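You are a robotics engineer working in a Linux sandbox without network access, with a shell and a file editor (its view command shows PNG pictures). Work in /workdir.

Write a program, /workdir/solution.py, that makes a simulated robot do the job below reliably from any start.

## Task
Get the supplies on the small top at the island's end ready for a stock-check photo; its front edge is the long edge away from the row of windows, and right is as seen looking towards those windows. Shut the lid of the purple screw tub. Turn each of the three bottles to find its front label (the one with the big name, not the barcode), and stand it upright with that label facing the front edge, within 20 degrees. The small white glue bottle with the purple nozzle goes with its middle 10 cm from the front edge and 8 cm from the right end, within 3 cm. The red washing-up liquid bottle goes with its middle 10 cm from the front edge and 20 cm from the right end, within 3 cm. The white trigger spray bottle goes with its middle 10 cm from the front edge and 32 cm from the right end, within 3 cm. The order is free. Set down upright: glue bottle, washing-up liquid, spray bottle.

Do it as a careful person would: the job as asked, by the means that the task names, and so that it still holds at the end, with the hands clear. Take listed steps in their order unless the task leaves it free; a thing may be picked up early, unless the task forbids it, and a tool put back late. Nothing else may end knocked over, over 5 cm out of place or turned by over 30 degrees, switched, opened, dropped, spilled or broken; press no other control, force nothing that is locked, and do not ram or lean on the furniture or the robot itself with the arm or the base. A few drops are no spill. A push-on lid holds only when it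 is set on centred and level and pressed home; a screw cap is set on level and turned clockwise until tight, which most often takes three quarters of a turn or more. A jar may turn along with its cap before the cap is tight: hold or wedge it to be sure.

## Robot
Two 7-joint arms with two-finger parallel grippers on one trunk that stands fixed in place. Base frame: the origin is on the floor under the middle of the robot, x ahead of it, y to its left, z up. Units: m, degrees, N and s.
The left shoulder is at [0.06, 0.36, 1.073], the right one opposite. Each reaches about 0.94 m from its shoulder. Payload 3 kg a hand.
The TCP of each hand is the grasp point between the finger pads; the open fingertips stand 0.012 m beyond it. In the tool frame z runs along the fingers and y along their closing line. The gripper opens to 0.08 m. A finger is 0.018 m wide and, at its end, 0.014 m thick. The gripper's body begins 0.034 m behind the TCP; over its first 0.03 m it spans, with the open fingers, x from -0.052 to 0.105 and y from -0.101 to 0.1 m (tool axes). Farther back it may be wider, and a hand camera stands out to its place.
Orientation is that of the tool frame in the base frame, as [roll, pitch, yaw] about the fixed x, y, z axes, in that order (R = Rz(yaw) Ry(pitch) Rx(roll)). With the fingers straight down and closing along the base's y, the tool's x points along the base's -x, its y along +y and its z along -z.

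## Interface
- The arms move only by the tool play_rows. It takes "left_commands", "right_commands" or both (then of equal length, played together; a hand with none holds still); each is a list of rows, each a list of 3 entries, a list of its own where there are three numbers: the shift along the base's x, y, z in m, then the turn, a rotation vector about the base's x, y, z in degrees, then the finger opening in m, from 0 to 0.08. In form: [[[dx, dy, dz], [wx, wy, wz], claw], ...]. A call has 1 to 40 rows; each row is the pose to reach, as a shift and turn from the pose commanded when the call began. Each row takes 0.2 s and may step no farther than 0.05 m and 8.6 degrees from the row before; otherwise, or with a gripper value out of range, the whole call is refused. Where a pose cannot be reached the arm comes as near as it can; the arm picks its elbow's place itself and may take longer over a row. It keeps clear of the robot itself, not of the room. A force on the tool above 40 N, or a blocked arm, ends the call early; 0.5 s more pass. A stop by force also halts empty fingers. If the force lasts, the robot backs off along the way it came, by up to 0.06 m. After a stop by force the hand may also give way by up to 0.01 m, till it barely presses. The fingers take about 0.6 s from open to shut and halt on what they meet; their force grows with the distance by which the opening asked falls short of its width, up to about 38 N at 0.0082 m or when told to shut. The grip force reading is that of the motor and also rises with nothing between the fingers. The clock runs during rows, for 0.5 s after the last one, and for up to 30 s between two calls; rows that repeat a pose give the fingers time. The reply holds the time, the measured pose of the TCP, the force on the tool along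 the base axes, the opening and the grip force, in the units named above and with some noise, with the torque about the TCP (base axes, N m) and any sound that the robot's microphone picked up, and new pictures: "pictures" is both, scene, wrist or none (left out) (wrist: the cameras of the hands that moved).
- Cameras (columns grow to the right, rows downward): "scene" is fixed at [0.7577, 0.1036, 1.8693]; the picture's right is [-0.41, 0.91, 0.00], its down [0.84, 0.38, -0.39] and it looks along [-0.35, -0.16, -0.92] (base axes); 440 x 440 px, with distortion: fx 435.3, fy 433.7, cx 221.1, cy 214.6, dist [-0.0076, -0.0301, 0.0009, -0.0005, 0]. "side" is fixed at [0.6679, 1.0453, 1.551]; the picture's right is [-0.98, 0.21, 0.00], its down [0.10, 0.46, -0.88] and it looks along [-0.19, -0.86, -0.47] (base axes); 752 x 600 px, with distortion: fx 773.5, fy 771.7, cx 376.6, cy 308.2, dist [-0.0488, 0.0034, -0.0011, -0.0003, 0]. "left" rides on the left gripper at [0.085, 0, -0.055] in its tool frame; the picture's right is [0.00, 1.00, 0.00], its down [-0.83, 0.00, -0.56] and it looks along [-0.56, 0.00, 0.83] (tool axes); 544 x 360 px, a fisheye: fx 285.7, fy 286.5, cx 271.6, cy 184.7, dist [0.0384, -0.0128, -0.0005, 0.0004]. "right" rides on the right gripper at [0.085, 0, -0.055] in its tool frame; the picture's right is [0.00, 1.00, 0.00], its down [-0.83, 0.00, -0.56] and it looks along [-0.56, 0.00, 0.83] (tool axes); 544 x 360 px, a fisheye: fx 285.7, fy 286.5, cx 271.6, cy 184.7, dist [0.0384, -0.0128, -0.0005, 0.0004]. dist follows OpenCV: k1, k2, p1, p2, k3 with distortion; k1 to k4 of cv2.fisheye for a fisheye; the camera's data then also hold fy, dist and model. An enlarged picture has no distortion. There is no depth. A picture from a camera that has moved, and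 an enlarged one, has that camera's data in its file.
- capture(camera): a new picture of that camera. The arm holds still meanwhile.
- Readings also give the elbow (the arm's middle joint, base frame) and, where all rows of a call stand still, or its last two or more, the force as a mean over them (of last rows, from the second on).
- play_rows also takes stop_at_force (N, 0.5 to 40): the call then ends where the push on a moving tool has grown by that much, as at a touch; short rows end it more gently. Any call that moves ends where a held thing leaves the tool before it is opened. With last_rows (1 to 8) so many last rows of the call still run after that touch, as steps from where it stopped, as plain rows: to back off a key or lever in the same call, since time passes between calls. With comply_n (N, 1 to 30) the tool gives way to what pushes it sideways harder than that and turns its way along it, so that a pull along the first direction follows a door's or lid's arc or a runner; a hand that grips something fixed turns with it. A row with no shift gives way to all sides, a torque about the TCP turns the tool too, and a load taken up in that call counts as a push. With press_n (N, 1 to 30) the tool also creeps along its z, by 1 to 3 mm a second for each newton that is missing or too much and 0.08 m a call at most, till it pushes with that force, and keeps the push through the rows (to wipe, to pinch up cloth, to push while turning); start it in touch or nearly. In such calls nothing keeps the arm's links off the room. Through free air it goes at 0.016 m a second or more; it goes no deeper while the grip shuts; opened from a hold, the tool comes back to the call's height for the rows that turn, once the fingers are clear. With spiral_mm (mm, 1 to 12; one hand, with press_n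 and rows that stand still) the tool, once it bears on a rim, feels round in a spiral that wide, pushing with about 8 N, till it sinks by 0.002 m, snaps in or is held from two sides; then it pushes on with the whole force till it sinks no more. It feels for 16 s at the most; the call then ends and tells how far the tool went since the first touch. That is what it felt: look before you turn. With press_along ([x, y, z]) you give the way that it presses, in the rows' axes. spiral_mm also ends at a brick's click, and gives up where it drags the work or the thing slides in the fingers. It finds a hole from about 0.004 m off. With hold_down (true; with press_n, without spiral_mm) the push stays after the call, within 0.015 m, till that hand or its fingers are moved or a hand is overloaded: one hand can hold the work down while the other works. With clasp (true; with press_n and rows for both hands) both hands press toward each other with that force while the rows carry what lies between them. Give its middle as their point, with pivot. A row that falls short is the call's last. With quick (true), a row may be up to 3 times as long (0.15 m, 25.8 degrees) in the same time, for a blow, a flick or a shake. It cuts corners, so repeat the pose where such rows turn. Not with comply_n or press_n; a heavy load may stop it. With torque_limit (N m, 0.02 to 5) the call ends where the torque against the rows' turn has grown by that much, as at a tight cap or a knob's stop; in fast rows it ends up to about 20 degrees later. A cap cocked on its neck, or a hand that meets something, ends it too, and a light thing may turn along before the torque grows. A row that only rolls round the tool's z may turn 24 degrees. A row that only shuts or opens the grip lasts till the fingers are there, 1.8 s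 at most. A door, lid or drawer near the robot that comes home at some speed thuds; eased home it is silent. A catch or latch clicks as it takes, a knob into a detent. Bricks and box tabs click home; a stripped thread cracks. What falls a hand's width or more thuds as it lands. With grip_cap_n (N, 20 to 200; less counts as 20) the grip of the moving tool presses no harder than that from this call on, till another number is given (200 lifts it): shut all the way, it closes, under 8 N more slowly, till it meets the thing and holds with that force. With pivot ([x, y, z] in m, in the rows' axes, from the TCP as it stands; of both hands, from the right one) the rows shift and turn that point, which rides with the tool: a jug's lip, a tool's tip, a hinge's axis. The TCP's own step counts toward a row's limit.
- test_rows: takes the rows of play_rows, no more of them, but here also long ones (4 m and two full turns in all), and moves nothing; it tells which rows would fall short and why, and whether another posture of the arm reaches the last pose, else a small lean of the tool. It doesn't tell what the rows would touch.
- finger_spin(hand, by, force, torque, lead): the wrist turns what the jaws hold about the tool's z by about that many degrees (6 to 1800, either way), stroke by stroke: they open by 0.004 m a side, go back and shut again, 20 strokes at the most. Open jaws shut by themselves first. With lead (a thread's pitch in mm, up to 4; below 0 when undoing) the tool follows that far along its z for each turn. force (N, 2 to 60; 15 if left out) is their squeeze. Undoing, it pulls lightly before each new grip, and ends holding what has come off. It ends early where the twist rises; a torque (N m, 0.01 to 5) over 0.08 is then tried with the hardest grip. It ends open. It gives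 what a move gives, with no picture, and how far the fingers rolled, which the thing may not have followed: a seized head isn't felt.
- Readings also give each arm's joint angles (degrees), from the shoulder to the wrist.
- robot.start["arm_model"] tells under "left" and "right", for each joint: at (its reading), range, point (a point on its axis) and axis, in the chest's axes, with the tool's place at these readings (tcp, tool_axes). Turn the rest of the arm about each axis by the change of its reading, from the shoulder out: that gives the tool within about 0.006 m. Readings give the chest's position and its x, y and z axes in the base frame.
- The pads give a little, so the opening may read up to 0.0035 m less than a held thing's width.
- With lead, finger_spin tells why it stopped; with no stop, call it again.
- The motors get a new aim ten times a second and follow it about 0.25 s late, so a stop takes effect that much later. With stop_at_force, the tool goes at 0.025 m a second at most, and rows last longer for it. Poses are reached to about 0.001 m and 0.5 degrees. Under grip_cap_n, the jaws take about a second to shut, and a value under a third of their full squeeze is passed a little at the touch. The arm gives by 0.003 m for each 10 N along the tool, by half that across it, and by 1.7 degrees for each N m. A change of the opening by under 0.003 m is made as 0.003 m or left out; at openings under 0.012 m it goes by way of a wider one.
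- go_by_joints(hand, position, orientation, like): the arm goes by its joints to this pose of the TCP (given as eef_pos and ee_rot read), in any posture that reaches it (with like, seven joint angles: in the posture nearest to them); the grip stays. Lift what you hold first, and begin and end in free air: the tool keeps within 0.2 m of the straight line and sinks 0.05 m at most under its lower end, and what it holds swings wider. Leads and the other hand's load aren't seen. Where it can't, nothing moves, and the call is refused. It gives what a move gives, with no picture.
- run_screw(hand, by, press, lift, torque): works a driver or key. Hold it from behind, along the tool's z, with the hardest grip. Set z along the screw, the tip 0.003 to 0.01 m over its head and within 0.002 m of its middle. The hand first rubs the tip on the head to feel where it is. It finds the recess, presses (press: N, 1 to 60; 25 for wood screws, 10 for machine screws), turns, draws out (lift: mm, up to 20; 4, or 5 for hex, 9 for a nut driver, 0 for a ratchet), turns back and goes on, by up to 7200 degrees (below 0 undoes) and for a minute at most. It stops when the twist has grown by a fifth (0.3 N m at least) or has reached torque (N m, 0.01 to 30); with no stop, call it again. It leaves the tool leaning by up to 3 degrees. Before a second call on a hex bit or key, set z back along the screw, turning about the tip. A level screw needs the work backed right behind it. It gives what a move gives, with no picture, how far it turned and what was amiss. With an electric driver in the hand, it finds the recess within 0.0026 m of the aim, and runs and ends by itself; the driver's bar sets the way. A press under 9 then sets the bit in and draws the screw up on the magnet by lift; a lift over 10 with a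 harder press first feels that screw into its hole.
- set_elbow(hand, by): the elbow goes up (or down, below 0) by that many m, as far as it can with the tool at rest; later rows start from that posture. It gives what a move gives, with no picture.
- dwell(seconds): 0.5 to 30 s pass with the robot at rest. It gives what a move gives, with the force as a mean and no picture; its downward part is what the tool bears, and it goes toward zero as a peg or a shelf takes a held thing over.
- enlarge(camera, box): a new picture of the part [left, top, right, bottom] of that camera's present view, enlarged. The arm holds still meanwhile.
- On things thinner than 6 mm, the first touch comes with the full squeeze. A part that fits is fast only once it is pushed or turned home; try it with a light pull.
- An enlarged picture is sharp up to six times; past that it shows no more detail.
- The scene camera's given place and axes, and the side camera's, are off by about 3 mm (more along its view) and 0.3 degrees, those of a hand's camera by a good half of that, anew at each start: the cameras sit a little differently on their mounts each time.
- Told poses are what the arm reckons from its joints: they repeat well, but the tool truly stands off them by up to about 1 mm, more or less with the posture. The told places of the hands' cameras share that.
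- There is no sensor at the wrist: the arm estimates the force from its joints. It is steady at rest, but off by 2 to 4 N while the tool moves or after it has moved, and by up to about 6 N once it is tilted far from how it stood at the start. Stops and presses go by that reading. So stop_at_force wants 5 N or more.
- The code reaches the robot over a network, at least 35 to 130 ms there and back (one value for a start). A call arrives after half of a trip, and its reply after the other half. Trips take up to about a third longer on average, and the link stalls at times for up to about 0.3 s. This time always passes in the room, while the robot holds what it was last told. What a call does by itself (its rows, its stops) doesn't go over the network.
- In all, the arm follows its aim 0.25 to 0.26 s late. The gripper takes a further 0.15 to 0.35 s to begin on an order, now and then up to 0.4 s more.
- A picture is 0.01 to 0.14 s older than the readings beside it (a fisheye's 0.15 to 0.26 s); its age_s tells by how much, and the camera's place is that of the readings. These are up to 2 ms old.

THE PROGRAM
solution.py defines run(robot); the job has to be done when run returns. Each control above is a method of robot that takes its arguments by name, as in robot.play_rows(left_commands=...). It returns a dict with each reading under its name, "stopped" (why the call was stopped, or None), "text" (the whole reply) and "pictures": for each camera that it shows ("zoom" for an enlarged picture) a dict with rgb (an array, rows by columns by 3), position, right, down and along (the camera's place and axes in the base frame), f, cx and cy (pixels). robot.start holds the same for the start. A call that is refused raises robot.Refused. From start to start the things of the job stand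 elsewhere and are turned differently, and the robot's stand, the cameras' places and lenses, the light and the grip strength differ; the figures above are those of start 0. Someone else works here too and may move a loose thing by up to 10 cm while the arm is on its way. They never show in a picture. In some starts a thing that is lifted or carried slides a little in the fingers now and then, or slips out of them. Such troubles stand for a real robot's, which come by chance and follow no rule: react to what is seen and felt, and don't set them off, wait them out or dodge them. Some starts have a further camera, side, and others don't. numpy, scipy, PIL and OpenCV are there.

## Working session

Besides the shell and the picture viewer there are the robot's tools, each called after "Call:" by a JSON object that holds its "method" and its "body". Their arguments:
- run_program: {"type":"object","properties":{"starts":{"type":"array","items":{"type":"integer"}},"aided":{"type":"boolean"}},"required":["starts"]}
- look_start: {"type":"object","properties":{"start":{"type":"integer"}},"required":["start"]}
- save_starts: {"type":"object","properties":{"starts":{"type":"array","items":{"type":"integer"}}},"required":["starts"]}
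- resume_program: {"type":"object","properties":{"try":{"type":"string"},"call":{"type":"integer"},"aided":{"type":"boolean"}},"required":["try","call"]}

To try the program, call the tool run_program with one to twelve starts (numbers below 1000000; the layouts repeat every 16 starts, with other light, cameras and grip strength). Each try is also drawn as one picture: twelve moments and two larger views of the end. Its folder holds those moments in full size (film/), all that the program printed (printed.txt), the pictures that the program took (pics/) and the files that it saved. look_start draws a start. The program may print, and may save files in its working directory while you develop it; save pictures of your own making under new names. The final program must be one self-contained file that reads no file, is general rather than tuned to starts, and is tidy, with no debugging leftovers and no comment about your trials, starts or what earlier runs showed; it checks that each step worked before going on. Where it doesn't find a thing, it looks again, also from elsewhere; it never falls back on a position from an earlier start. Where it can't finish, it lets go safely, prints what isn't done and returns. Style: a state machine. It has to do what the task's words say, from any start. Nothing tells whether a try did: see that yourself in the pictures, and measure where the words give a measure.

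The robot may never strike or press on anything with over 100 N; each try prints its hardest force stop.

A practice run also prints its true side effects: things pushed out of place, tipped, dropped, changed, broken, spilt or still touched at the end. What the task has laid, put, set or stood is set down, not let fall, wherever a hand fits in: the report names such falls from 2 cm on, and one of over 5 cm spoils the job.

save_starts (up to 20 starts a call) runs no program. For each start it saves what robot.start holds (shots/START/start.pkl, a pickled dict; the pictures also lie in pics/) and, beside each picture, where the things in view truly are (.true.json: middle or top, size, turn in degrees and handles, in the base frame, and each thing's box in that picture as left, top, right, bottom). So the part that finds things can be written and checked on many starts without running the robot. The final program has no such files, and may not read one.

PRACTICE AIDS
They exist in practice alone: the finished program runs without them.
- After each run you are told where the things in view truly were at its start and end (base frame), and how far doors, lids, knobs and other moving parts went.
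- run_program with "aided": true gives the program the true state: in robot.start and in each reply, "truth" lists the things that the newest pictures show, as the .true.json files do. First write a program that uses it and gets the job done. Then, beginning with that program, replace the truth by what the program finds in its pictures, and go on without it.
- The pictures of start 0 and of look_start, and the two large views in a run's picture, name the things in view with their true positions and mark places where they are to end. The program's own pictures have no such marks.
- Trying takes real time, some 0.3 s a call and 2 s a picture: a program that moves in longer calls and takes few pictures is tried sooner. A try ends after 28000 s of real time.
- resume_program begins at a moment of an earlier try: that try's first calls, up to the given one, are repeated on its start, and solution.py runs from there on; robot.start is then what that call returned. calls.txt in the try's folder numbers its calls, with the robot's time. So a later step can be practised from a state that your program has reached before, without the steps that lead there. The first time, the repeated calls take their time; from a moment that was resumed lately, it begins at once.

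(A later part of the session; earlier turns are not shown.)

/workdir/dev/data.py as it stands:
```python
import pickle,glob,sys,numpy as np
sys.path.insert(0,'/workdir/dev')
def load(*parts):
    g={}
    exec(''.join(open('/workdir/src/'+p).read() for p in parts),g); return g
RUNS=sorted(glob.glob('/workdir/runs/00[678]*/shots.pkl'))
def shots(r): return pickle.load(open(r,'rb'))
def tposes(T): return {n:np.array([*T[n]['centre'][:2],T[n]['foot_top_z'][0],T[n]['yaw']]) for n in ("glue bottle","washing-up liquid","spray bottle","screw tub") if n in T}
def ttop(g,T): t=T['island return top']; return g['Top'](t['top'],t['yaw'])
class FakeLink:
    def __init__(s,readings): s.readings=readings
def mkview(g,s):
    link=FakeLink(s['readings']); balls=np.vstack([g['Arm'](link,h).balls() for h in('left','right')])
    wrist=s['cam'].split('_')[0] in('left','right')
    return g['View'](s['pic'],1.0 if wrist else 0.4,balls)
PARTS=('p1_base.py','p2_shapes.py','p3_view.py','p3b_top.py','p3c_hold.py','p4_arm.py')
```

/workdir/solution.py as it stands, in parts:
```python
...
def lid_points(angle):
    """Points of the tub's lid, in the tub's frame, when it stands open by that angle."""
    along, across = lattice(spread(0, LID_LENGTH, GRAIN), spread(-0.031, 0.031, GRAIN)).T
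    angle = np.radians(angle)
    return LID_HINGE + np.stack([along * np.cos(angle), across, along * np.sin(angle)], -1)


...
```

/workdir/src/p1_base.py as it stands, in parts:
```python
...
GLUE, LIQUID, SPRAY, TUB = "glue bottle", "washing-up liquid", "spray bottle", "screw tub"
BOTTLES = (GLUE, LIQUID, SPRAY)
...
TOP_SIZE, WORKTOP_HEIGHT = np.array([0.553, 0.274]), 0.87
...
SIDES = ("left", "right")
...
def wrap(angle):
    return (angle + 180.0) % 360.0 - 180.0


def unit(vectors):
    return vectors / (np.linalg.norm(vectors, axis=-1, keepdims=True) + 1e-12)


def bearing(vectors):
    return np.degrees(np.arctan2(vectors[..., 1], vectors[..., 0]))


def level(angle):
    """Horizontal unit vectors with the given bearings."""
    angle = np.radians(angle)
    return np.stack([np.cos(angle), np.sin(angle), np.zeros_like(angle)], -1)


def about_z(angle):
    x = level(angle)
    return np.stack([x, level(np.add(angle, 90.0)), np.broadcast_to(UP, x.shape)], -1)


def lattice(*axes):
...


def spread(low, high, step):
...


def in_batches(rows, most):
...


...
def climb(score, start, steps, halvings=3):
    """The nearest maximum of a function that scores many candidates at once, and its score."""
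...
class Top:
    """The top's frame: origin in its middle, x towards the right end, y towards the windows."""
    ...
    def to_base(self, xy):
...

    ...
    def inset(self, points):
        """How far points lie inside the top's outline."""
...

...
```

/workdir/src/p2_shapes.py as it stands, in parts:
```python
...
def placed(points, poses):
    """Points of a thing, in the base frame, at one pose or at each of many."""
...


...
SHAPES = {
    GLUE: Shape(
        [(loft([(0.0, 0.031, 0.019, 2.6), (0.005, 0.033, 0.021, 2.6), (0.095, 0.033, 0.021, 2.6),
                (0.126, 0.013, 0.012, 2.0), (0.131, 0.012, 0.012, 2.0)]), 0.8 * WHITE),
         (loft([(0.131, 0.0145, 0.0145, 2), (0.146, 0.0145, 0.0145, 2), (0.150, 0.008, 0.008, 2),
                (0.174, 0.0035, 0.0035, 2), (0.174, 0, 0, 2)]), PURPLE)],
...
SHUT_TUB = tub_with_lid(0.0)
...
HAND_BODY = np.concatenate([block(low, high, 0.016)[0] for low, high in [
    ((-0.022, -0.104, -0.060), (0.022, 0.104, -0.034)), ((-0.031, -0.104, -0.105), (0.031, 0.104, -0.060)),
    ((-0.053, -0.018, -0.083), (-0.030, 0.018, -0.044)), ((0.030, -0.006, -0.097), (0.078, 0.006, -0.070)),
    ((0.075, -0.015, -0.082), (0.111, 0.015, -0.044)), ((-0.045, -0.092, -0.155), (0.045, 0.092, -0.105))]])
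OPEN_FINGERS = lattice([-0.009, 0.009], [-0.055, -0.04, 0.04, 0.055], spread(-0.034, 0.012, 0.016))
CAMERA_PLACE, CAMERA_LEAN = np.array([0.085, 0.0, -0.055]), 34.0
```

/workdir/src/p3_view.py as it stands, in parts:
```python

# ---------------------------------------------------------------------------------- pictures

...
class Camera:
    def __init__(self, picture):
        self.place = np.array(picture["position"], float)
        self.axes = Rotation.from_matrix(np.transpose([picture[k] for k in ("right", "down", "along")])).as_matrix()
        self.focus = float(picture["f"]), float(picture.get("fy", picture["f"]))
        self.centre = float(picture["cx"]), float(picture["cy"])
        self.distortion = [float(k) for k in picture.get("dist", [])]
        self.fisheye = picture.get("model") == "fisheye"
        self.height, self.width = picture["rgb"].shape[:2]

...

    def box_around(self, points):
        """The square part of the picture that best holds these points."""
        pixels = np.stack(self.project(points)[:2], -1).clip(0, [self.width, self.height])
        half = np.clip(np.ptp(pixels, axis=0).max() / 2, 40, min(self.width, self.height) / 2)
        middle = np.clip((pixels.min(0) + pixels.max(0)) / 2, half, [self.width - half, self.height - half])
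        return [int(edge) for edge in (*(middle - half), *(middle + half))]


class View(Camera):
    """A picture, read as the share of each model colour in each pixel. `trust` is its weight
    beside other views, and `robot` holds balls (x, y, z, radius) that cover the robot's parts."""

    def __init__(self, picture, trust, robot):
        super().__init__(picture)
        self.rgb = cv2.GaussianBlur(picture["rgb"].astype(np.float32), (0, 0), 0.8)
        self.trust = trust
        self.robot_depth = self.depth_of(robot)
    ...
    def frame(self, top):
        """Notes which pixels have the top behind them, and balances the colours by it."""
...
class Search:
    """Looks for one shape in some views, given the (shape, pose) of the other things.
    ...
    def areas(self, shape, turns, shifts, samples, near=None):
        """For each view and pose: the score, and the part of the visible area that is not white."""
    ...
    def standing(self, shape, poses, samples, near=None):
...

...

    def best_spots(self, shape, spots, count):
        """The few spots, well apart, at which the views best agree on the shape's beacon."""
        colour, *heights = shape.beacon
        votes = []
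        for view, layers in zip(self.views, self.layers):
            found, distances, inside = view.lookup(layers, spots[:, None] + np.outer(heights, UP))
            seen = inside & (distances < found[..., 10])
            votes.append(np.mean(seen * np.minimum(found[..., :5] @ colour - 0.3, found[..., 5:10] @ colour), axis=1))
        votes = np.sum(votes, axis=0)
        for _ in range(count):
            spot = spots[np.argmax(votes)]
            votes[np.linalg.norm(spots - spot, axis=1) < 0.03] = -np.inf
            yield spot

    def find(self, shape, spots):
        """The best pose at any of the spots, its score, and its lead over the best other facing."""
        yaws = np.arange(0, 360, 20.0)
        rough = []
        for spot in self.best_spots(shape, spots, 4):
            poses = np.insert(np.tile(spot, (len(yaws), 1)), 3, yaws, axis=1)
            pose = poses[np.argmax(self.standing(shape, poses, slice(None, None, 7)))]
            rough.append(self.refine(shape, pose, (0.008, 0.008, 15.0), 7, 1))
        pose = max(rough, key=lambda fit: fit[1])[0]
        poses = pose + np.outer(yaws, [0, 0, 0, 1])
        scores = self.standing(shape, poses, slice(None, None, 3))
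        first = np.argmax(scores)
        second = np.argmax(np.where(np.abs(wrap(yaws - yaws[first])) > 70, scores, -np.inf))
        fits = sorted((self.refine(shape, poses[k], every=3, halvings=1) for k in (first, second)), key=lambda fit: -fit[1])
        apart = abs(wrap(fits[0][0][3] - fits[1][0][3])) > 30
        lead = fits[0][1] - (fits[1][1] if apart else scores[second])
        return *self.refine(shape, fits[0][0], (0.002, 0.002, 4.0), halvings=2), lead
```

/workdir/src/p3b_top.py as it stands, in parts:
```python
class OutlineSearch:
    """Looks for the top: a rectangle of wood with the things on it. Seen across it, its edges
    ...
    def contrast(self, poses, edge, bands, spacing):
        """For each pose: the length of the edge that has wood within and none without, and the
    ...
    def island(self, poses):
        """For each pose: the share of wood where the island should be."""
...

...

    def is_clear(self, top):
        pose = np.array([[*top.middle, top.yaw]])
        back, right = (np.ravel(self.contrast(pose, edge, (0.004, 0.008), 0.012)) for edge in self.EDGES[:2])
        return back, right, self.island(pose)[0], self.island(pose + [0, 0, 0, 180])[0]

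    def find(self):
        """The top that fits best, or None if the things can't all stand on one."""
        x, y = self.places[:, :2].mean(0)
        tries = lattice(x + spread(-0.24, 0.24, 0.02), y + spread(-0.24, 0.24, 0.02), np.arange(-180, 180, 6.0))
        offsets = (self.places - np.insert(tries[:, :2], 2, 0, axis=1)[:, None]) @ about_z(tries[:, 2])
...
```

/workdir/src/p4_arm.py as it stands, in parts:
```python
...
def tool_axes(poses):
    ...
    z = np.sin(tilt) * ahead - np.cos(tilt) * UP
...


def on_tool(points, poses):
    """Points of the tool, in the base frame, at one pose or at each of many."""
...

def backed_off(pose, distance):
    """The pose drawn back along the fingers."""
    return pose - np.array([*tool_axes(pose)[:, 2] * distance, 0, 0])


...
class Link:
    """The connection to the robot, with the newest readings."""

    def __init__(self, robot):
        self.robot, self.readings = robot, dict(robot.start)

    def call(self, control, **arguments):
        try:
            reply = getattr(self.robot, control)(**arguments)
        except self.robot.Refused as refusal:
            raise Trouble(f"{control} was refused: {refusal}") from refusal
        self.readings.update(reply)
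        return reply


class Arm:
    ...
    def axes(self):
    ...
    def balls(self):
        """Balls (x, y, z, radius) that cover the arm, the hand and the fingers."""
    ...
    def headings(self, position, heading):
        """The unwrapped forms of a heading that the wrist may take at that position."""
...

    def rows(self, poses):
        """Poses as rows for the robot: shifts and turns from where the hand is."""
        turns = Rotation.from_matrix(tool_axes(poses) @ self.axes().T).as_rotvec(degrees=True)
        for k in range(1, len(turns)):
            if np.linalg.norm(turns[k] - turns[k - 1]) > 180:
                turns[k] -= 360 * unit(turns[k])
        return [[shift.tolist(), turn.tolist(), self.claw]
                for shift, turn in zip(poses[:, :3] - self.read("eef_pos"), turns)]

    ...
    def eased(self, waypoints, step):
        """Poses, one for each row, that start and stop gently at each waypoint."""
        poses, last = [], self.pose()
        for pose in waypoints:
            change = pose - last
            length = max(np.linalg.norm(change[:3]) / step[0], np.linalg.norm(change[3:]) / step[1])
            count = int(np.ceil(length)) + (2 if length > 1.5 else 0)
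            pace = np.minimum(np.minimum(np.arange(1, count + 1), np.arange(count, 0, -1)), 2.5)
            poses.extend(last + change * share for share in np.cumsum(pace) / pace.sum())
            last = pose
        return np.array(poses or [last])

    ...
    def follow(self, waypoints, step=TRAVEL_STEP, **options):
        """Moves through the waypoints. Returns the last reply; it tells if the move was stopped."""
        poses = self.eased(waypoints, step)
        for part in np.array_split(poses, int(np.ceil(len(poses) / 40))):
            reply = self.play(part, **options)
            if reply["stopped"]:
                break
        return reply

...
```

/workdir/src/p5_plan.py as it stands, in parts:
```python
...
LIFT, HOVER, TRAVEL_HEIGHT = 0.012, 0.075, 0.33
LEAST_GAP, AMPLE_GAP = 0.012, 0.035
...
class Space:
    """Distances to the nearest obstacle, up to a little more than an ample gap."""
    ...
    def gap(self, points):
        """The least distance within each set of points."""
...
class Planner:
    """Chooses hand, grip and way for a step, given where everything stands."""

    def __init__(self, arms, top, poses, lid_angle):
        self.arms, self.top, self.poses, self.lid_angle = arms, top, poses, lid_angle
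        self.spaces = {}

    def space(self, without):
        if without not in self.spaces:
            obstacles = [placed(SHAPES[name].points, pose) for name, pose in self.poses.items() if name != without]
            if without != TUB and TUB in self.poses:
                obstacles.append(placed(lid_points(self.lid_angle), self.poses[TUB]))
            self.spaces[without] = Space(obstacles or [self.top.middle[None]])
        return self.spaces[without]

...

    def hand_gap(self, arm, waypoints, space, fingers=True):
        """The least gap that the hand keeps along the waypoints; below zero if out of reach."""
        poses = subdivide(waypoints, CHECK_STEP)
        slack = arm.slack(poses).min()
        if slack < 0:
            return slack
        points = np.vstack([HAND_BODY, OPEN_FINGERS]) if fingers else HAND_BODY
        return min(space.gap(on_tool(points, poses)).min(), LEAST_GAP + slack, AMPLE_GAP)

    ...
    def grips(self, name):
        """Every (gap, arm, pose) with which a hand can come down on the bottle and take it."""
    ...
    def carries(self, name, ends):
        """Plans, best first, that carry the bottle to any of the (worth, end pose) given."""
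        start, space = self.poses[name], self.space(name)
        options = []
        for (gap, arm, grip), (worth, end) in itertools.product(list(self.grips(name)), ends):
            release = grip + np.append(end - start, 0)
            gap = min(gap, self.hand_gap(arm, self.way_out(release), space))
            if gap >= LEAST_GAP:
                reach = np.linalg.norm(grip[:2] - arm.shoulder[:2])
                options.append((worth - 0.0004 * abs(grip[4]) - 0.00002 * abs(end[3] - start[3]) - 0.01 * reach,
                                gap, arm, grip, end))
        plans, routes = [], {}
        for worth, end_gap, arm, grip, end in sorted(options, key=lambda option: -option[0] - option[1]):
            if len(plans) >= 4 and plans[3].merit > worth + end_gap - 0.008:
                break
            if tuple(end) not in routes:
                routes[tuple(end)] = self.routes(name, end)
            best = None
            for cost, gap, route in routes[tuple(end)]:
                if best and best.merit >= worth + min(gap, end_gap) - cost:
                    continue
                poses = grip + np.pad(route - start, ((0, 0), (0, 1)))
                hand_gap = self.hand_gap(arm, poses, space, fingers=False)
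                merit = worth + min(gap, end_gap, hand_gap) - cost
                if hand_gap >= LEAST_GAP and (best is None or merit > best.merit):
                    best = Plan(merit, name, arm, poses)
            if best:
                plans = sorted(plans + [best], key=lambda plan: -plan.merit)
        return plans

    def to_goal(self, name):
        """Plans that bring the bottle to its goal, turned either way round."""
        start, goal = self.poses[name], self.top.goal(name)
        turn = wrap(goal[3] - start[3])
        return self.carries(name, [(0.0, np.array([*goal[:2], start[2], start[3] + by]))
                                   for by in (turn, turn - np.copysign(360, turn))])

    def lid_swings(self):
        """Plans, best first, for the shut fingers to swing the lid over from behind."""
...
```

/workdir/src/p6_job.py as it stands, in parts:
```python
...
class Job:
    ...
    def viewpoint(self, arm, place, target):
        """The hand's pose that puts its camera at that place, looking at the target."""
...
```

```bash
cd /workdir; cat dev/plantest.py; python - <<'E'
s=open('src/p3b_top.py').read()
a=s.index('    def is_clear'); b=s.index('    def find(')
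s=s[:a]+'''    def is_clear(self, top):
        """Whether the back edge, the right end and the island all show plainly."""
        pose = np.array([[*top.middle, top.yaw]])
        (back, back_in_sight), (right, right_in_sight) = (
            np.ravel(self.contrast(pose, edge, (0.004, 0.008), 0.012)) for edge in (self.BACK_EDGE, self.RIGHT_END))
        return (back > 0.45 * max(back_in_sight, 0.25) and right > 0.35 * max(right_in_sight, 0.14)
                and self.island(pose)[0] > self.island(pose + [0, 0, 0, 180])[0] + 0.25)

'''+s[b:]
open('src/p3b_top.py','w').write(s)
E
cat > src/p4b_eyes.py <<'E'


# -------------------------------------------------------------------------------------- eyes

SQUARE_CM = 1e-4
HAND_TRUST, FIXED_TRUST = 1.0, 0.4
WORKSPACE = lattice(spread(0.1, 1.0, 0.008), spread(-0.8, 0.8, 0.008), [WORKTOP_HEIGHT])


class Eyes:
    """Takes pictures, and keeps what they show of the top and the things on it."""

    def __init__(self, link, arms):
        self.link, self.arms = link, arms
        pictures = link.robot.start["pictures"]
        self.cameras = list(pictures)
        self.fixed_places = [np.array(pictures[name]["position"]) for name in pictures if name not in SIDES]
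        self.first_views = [self.view(name, picture) for name, picture in pictures.items()]
        self.top, self.top_is_found, self.top_is_clear = Top([0.5, 0.0, WORKTOP_HEIGHT], -90.0), False, False
        self.shapes, self.poses = dict(SHAPES), {}

    def view(self, camera, picture):
        return View(picture, HAND_TRUST if camera in SIDES else FIXED_TRUST, np.vstack([arm.balls() for arm in self.arms]))

    def look(self, *cameras):
        views = [self.view(name, self.link.call("capture", camera=name)["pictures"][name]) for name in cameras]
        return [view.frame(self.top) for view in views] if self.top_is_found else views

    def things(self, but=None):
        return [(self.shapes[name], pose) for name, pose in self.poses.items() if name != but]

    def find_thing(self, views, name, spots):
        """Notes where the thing stands if two views agree on it. Returns whether it also shows
        plainly which way it faces."""
        search, shapes = Search(views, self.things(but=name)), [SHAPES[name], SHUT_TUB][:2 if name == TUB else 1]
        (pose, _, lead), shape = max(((search.find(shape, spots), shape) for shape in shapes), key=lambda fit: fit[0][1])
        shown, in_sight = search.evidence(shape, pose)
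        self.poses.pop(name, None)
        if shown.sum() < 0.2 * in_sight.sum() or np.sum(shown > SQUARE_CM) < 2:
            return False
        self.poses[name], self.shapes[name] = pose, shape
        return lead > (2 if shape is SHUT_TUB else 5) * SQUARE_CM

    def find_things(self, views, spots):
        """Looks for all things afresh, and once more for each now that it is known what hides it.
        Returns whether all show plainly."""
        self.poses = {}
        for name in (LIQUID, SPRAY, TUB, GLUE):
            self.find_thing(views, name, spots)
        return all([self.find_thing(views, name, spots) for name in (LIQUID, SPRAY, TUB, GLUE)])

    def find_top(self, views):
        """Finds the things anywhere in reach, and then the top that they stand on."""
        self.find_things(views, WORKSPACE)
        for _ in range(2):
            top = OutlineSearch(views, self.things()).find() if self.poses else None
            if top is None:
                return
            self.top, self.top_is_found = top, True
            for view in views:
                view.frame(top)
        self.top_is_clear = OutlineSearch(views, self.things()).is_clear(self.top)

    def read(self, views):
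        """Updates everything from these views. Returns whether all of it shows plainly."""
        if not self.top_is_clear:
            self.find_top(self.first_views + views)
        return self.top_is_found and self.find_things(views, self.top.spots(0.008, 0.015)) and self.top_is_clear

    def place_of(self, views, name):
        """Where a known thing stands now, close to where it stood; None if it has gone from there."""
        search, shape, pose = Search(views, self.things(but=name)), self.shapes[name], self.poses[name]
        shown, in_sight = search.evidence(shape, pose)
        if in_sight.sum() < 3 * SQUARE_CM:
            return pose
        found = search.shift(shape, pose)
        shown, in_sight = search.evidence(shape, found)
        return found if np.any(shown > 0.15 * np.maximum(in_sight, 2 * SQUARE_CM)) else None
E
python - <<'E'
s=open('/workdir/src/p3_view.py').read()
a=s.index('    def box_around'); b=s.index('class View')
s=s[:a].rstrip()+'\n\n\n'+s[b:]
s=s.replace('''    def best_spots(''','''    def shift(self, shape, pose):
        """The best pose near the given one that faces the same way."""
        near = pose[:3] + shape.points.mean(0)
        best, _ = climb(lambda tries: self.standing(shape, pose + np.pad(tries, ((0, 0), (0, 2))), slice(None, None, 2), near),
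                        (0, 0), (0.004, 0.004))
        return pose + [*best, 0, 0]

    def evidence(self, shape, pose):
        """For each view: the score of the parts that are not white, and their area in sight."""
        return self.areas(shape, about_z(pose[None, 3]), pose[None, :3], slice(None))[:, 1:, 0].T

    def best_spots(''')
open('/workdir/src/p3_view.py','w').write(s)

s=open('/workdir/src/p4_arm.py').read()
s=s.replace('''    return pose - np.array([*tool_axes(pose)[:, 2] * distance, 0, 0])''','''    return pose - distance * np.insert(tool_axes(pose)[..., 2], [3, 3], 0, axis=-1)''')
s=s.replace('''        self.robot, self.readings = robot, dict(robot.start)
''','''        self.robot, self.readings, self.sounds = robot, dict(robot.start), []
''').replace('''        self.readings.update(reply)
''','''        self.readings.update(reply)
        if reply.get("heard"):
            self.sounds.append(str(reply["heard"]))
''').replace("with the newest readings.","with the newest readings and the sounds heard.")
s=s.replace("        return np.array(poses or [last])","        return np.array([*poses, last])").replace('''that start and stop gently at each waypoint."""''','''that start and stop gently at each waypoint and then rest."""''')
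s=s.replace("for part in np.array_split(poses, int(np.ceil(len(poses) / 40))):","for part in in_batches(poses, 40):")
s=s.replace('''    def rows(self, poses):''','''    def viewpoint(self, place, target):
        """The pose that puts the hand's camera at that place, looking at the target."""
        sight = unit(target - place)
        pose = np.array([0, 0, 0, self.headings(place, bearing(sight)), np.degrees(np.arccos(-sight[2])) - CAMERA_LEAN])
        pose[:3] = place - tool_axes(pose) @ CAMERA_PLACE
        return pose

    def rows(self, poses):''')
open('/workdir/src/p4_arm.py','w').write(s)

s=open('/workdir/src/p5_plan.py').read()
s=s.replace('''    def __init__(self, arms, top, poses, lid_angle):
        self.arms, self.top, self.poses, self.lid_angle = arms, top, poses, lid_angle''','''    def __init__(self, arms, top, shapes, poses):
        self.arms, self.top, self.shapes, self.poses = arms, top, dict(shapes), dict(poses)''')
s=s.replace('''placed(SHAPES[name].points, pose) for name, pose in self.poses.items() if name != without]
            if without != TUB and TUB in self.poses:
                obstacles.append(placed(lid_points(self.lid_angle), self.poses[TUB]))
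''','''placed(self.shapes[name].points, pose) for name, pose in self.poses.items() if name != without]
''')
s=s.replace("def hand_gap(self, arm, waypoints, space, fingers=True):","def hand_gap(self, arm, waypoints, space):").replace('''        points = np.vstack([HAND_BODY, OPEN_FINGERS]) if fingers else HAND_BODY
        return min(space.gap(on_tool(points, poses)).min(), LEAST_GAP + slack, AMPLE_GAP)''','''        return min(space.gap(on_tool(OPEN_HAND, poses)).min(), LEAST_GAP + slack, AMPLE_GAP)''')
s=s.replace("hand_gap = self.hand_gap(arm, poses, space, fingers=False)","hand_gap = min(self.hand_gap(arm, backed_off(poses, by), space) for by in spread(0, HOVER, 0.025))")
s=s.replace('''        """Plans, best first, that carry the bottle to any of the (worth, end pose) given."""''','''        """Plans, best first, that carry the bottle to any of the (worth, end pose) given. The hand
        has room to let go and back off all along the way."""''')
s=s.replace('''    def to_goal(self, name):
        """Plans that bring the bottle to its goal, turned either way round."""
        start, goal = self.poses[name], self.top.goal(name)
        turn = wrap(goal[3] - start[3])
        return self.carries(name, [(0.0, np.array([*goal[:2], start[2], start[3] + by]))
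                                   for by in (turn, turn - np.copysign(360, turn))])
''','''    def to_goal(self, name, offsets):
        """Plans that bring the bottle to its goal, or that far beside it, turned either way round."""
        start, goal = self.poses[name], self.top.goal(name)
        turn = wrap(goal[3] - start[3])
        return self.carries(name, [np.array([*(goal[:3] + self.top.axes[:, :2] @ offset), start[3] + by])
                                   for offset in offsets for by in (turn, turn - np.copysign(360, turn))])
''')
s=s.replace("any of the (worth, end pose) given","any of the end poses").replace("(gap, arm, grip), (worth, end) in","(gap, arm, grip), end in").replace("options.append((worth - 0.0004","options.append((-0.0004")
s+='''
    def plans(self, name):
        return self.lid_swings() if name == TUB else self.to_goal(name, [(0.0, 0.0)])

    def with_bottle_at(self, name, pose):
        """The planner for the same top with the bottle elsewhere, or gone if the pose is None."""
        poses = {**self.poses, name: pose}
        return Planner(self.arms, self.top, self.shapes, {k: p for k, p in poses.items() if p is not None})

    def free_poses(self, name):
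        """Poses at which the bottle would stand well clear of the rest, the least bother first."""
        start = self.poses[name]
        spots = np.vstack([start[:3], self.top.goal(name)[:3], self.top.spots(0.05, 0.055)])
        poses = np.vstack([np.insert(spots, 3, start[3] + turn, axis=1) for turn in (0, 50, -50, 100, -100)])
        poses = poses[self.space(name).gap(placed(SHAPES[name].hull, poses)) > 0.025]
        bother = np.linalg.norm((poses - start) * [1, 1, 1, 0.0015], axis=1)
        return poses[np.argsort(bother)][np.sort(bother) > 0.04]

    def detours(self, wanted):
        """Each (plan, name) that shifts or turns a bottle so that this wanted step becomes possible."""
        movable = [name for name in BOTTLES if name in self.poses and any(self.grips(name))]
        pairs = [(mover, name) for name, mover in itertools.product(wanted, movable)
                 if mover == name or self.with_bottle_at(mover, None).plans(name)]
        ends = {mover: self.free_poses(mover) for mover in movable}
        for k, (mover, name) in itertools.product(range(80), pairs):
            if k < len(ends[mover]):
                plans = self.carries(mover, [ends[mover][k]])
                if plans and self.with_bottle_at(mover, ends[mover][k]).plans(name):
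                    yield plans[0], name
'''
open('/workdir/src/p5_plan.py','w').write(s)
s=open('/workdir/src/p2_shapes.py').read()
s=s.replace("OPEN_FINGERS = lattice([-0.009, 0.009], [-0.055, -0.04, 0.04, 0.055], spread(-0.034, 0.012, 0.016))","OPEN_HAND = np.vstack([HAND_BODY, lattice([-0.009, 0.009], [-0.055, -0.04, 0.04, 0.055], spread(-0.034, 0.012, 0.016))])")
open('/workdir/src/p2_shapes.py','w').write(s)
E
cat > dev/plantest.py <<'E'
from data import *
import time,json
g=load('p1_base.py','p2_shapes.py','p4_arm.py','p5_plan.py'); globals().update({k:v for k,v in g.items() if not k.startswith('__')})
from tab import things
BON={TUB: 0.004, GLUE: 0.004, LIQUID: 0.0, SPRAY: -0.025}
def layout(s):
    st=pickle.load(open(f'/workdir/shots/{s%16}/start.pkl','rb')); T={}
    for f in glob.glob(f'/workdir/shots/{s%16}/**/*.true.json',recursive=True):
        J=json.load(open(f)); J=J if isinstance(J,list) else J.get('things',J); T.update({t['name']:t for t in J})
    top=ttop(g,T); P=tposes(T); rng=np.random.default_rng(s)
    if s>=16:
        def free(n,p):
            o=np.concatenate([placed(SHAPES[k].hull,q) for k,q in P.items() if k!=n]); return top.inset(p[:3])>0.035 and Space([o]).gap(placed(SHAPES[n].hull,p))>0.025
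        for n in (rng.permutation(BOTTLES) if s>=100 else rng.choice([*BOTTLES,TUB],1)):
            for _ in range(200):
                p=P[n].copy()
                if s>=100: p=np.array([*top.to_base(rng.uniform(-.5,.5,2)*TOP_SIZE),rng.uniform(-180,180)])
                else: p[:3]+=level(rng.uniform(0,360))*rng.uniform(.04,.1)
                if free(n,p): P[n]=p; break
    return st,top,P
def job(s):
    st,top,P=layout(s); arms=[Arm(FakeLink(st),h) for h in SIDES]; sh=dict(SHAPES); line=''; t0=time.time(); first=None
    for step in range(12):
        todo=[n for n in BOTTLES if np.linalg.norm(P[n][:2]-top.goal(n)[:2])>0.02 or abs(wrap(P[n][3]-top.yaw))>5]+([TUB] if sh[TUB] is not SHUT_TUB else [])
        if not todo: break
        pl=Planner(arms,top,sh,P); plans=[p for n in todo for p in pl.plans(n)[:1]]; mark=''
        if not plans:
            plans=[p for n in todo if n!=TUB for p in pl.to_goal(n,lattice([-.013,0,.013],[-.013,0,.013]))[:1]]; mark='~'
        if plans: p=max(plans,key=lambda p:p.merit+BON[p.name]+(p.name==first)); first=None
        else:
            p,first=next(pl.detours(todo),(None,None)); mark='*'
            if p is None: line+=' STUCK '+str([n[:4] for n in todo]); break
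        line+=f' {mark}{p.name[:4]}({p.arm.side[0]},{p.poses[0,4]:.0f},{p.merit*1000:.0f})'
        if p.name==TUB: sh[TUB]=SHUT_TUB
        else: P[p.name]=P[p.name]+(p.poses[-1]-p.poses[0])[:4]
    else: line+=' LOOP'
    if s<16 or any(c in line for c in('*','~','STUCK')): print(s,line,f'{time.time()-t0:.0f}s',flush=True)
if __name__=='__main__':
    from multiprocessing import Pool
    for _ in Pool(2).imap(job,range(int(sys.argv[1]),int(sys.argv[2]))): pass
E
cd dev; export OMP_NUM_THREADS=1 OPENBLAS_NUM_THREADS=1; time python plantest.py 0 16; time timeout 400 python plantest.py 16 80
```

```text
import sys,time,pickle; sys.path.insert(0,'dev')
from tab import things
exec(''.join(open(f'src/{p}.py').read() for p in ['p1_base','p2_shapes','p4_arm','p5_plan']))
class R: pass
for s in range(16):
    r=R(); r.start=pickle.load(open(f'shots/{s}/start.pkl','rb')); link=Link(r); arms=[Arm(link,x) for x in SIDES]
    T=things(s); top=Top(T['island return top']['top'],T['island return top']['yaw'])
    poses={n:np.array([*T[n]['centre'][:2],0.87,T[n]['yaw']]) for n in SHAPES}; lid=105; todo=[GLUE,LIQUID,SPRAY,TUB]; t0=time.time(); o=f'{s:2d}'
    while todo:
        P=Planner(arms,top,poses,lid); c={n:(P.lid_swings() if n==TUB else P.to_goal(n)) for n in todo}
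        ok=[n for n in todo if c[n]]
        if not ok: o+=f' STUCK {todo}'; break
        n=max(ok,key=lambda n:c[n][0].merit); p=c[n][0]; todo.remove(n)
        o+=f" | {n[:4]} {p.merit*1000:.0f} {p.arm.side[0]} t{p.poses[0,4]:.0f} r{p.poses[-1,3]-p.poses[0,3]:.0f} n{len(p.poses)}"
        if n==TUB: lid=0
        else: poses={**poses,n:top.goal(n)}
    print(o,f'{time.time()-t0:.0f}s')
print({n:(len(s.points),len(s.hull)) for n,s in SHAPES.items()},len(HAND_BODY))
1  glue(r,0,25) scre(l,12,21) wash(r,0,17) spra(r,0,16) 2s
0  scre(l,0,29) glue(r,0,25) wash(r,0,24) spra(r,0,15) 2s
3  glue(r,0,26) wash(r,0,25) scre(l,12,16) spra(l,15,9) 2s
2  scre(l,0,28) glue(l,0,22) wash(l,0,25) spra(l,0,19) 2s
4  glue(r,0,24) wash(r,0,25) scre(l,12,21) spra(l,15,9) 2s
5  scre(l,0,28) wash(r,0,27) glue(r,0,14) spra(r,0,16) 3s
6  glue(r,0,24) wash(r,0,22) scre(l,12,14) spra(r,-15,-1) 2s
8  glue(l,0,24) wash(r,0,24) scre(l,12,17) spra(l,15,8) 2s
7  scre(l,0,24) glue(r,0,23) wash(r,0,23) spra(l,15,9) 3s
9  scre(l,0,27) glue(l,0,24) wash(l,0,27) spra(l,0,19) 2s
10  glue(r,0,27) wash(r,0,24) scre(l,12,18) spra(l,15,8) 2s
11  scre(l,0,28) wash(r,0,27) glue(l,0,23) spra(r,0,16) 2s
12  glue(r,0,24) wash(r,0,24) scre(l,12,17) spra(l,15,9) 2s
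13  glue(r,0,25) wash(r,0,22) scre(l,12,16) spra(l,27,3) 2s
14  glue(r,0,26) scre(l,12,20) wash(r,0,22) spra(r,0,13) 2s
15  glue(r,0,26) wash(r,0,22) scre(l,12,3) spra(l,27,-8) 1s
18  scre(l,0,27) glue(l,0,22) wash(l,0,25) ~spra(l,0,4) 3s
33  scre(l,0,27) glue(r,0,25) wash(r,0,17) ~spra(r,0,3) 3s
45  scre(l,0,29) glue(r,0,25) wash(r,0,22) ~spra(l,15,0) 2s
50  glue(l,0,22) wash(l,0,24) scre(l,12,12) STUCK ['spra'] 12s
71  scre(l,0,27) glue(r,0,23) wash(r,0,23) ~spra(l,15,-6) 4s
real	0m17.105s
user	0m32.074s
sys	0m0.643s

real	1m15.562s
user	2m26.997s
sys	0m2.026s
```

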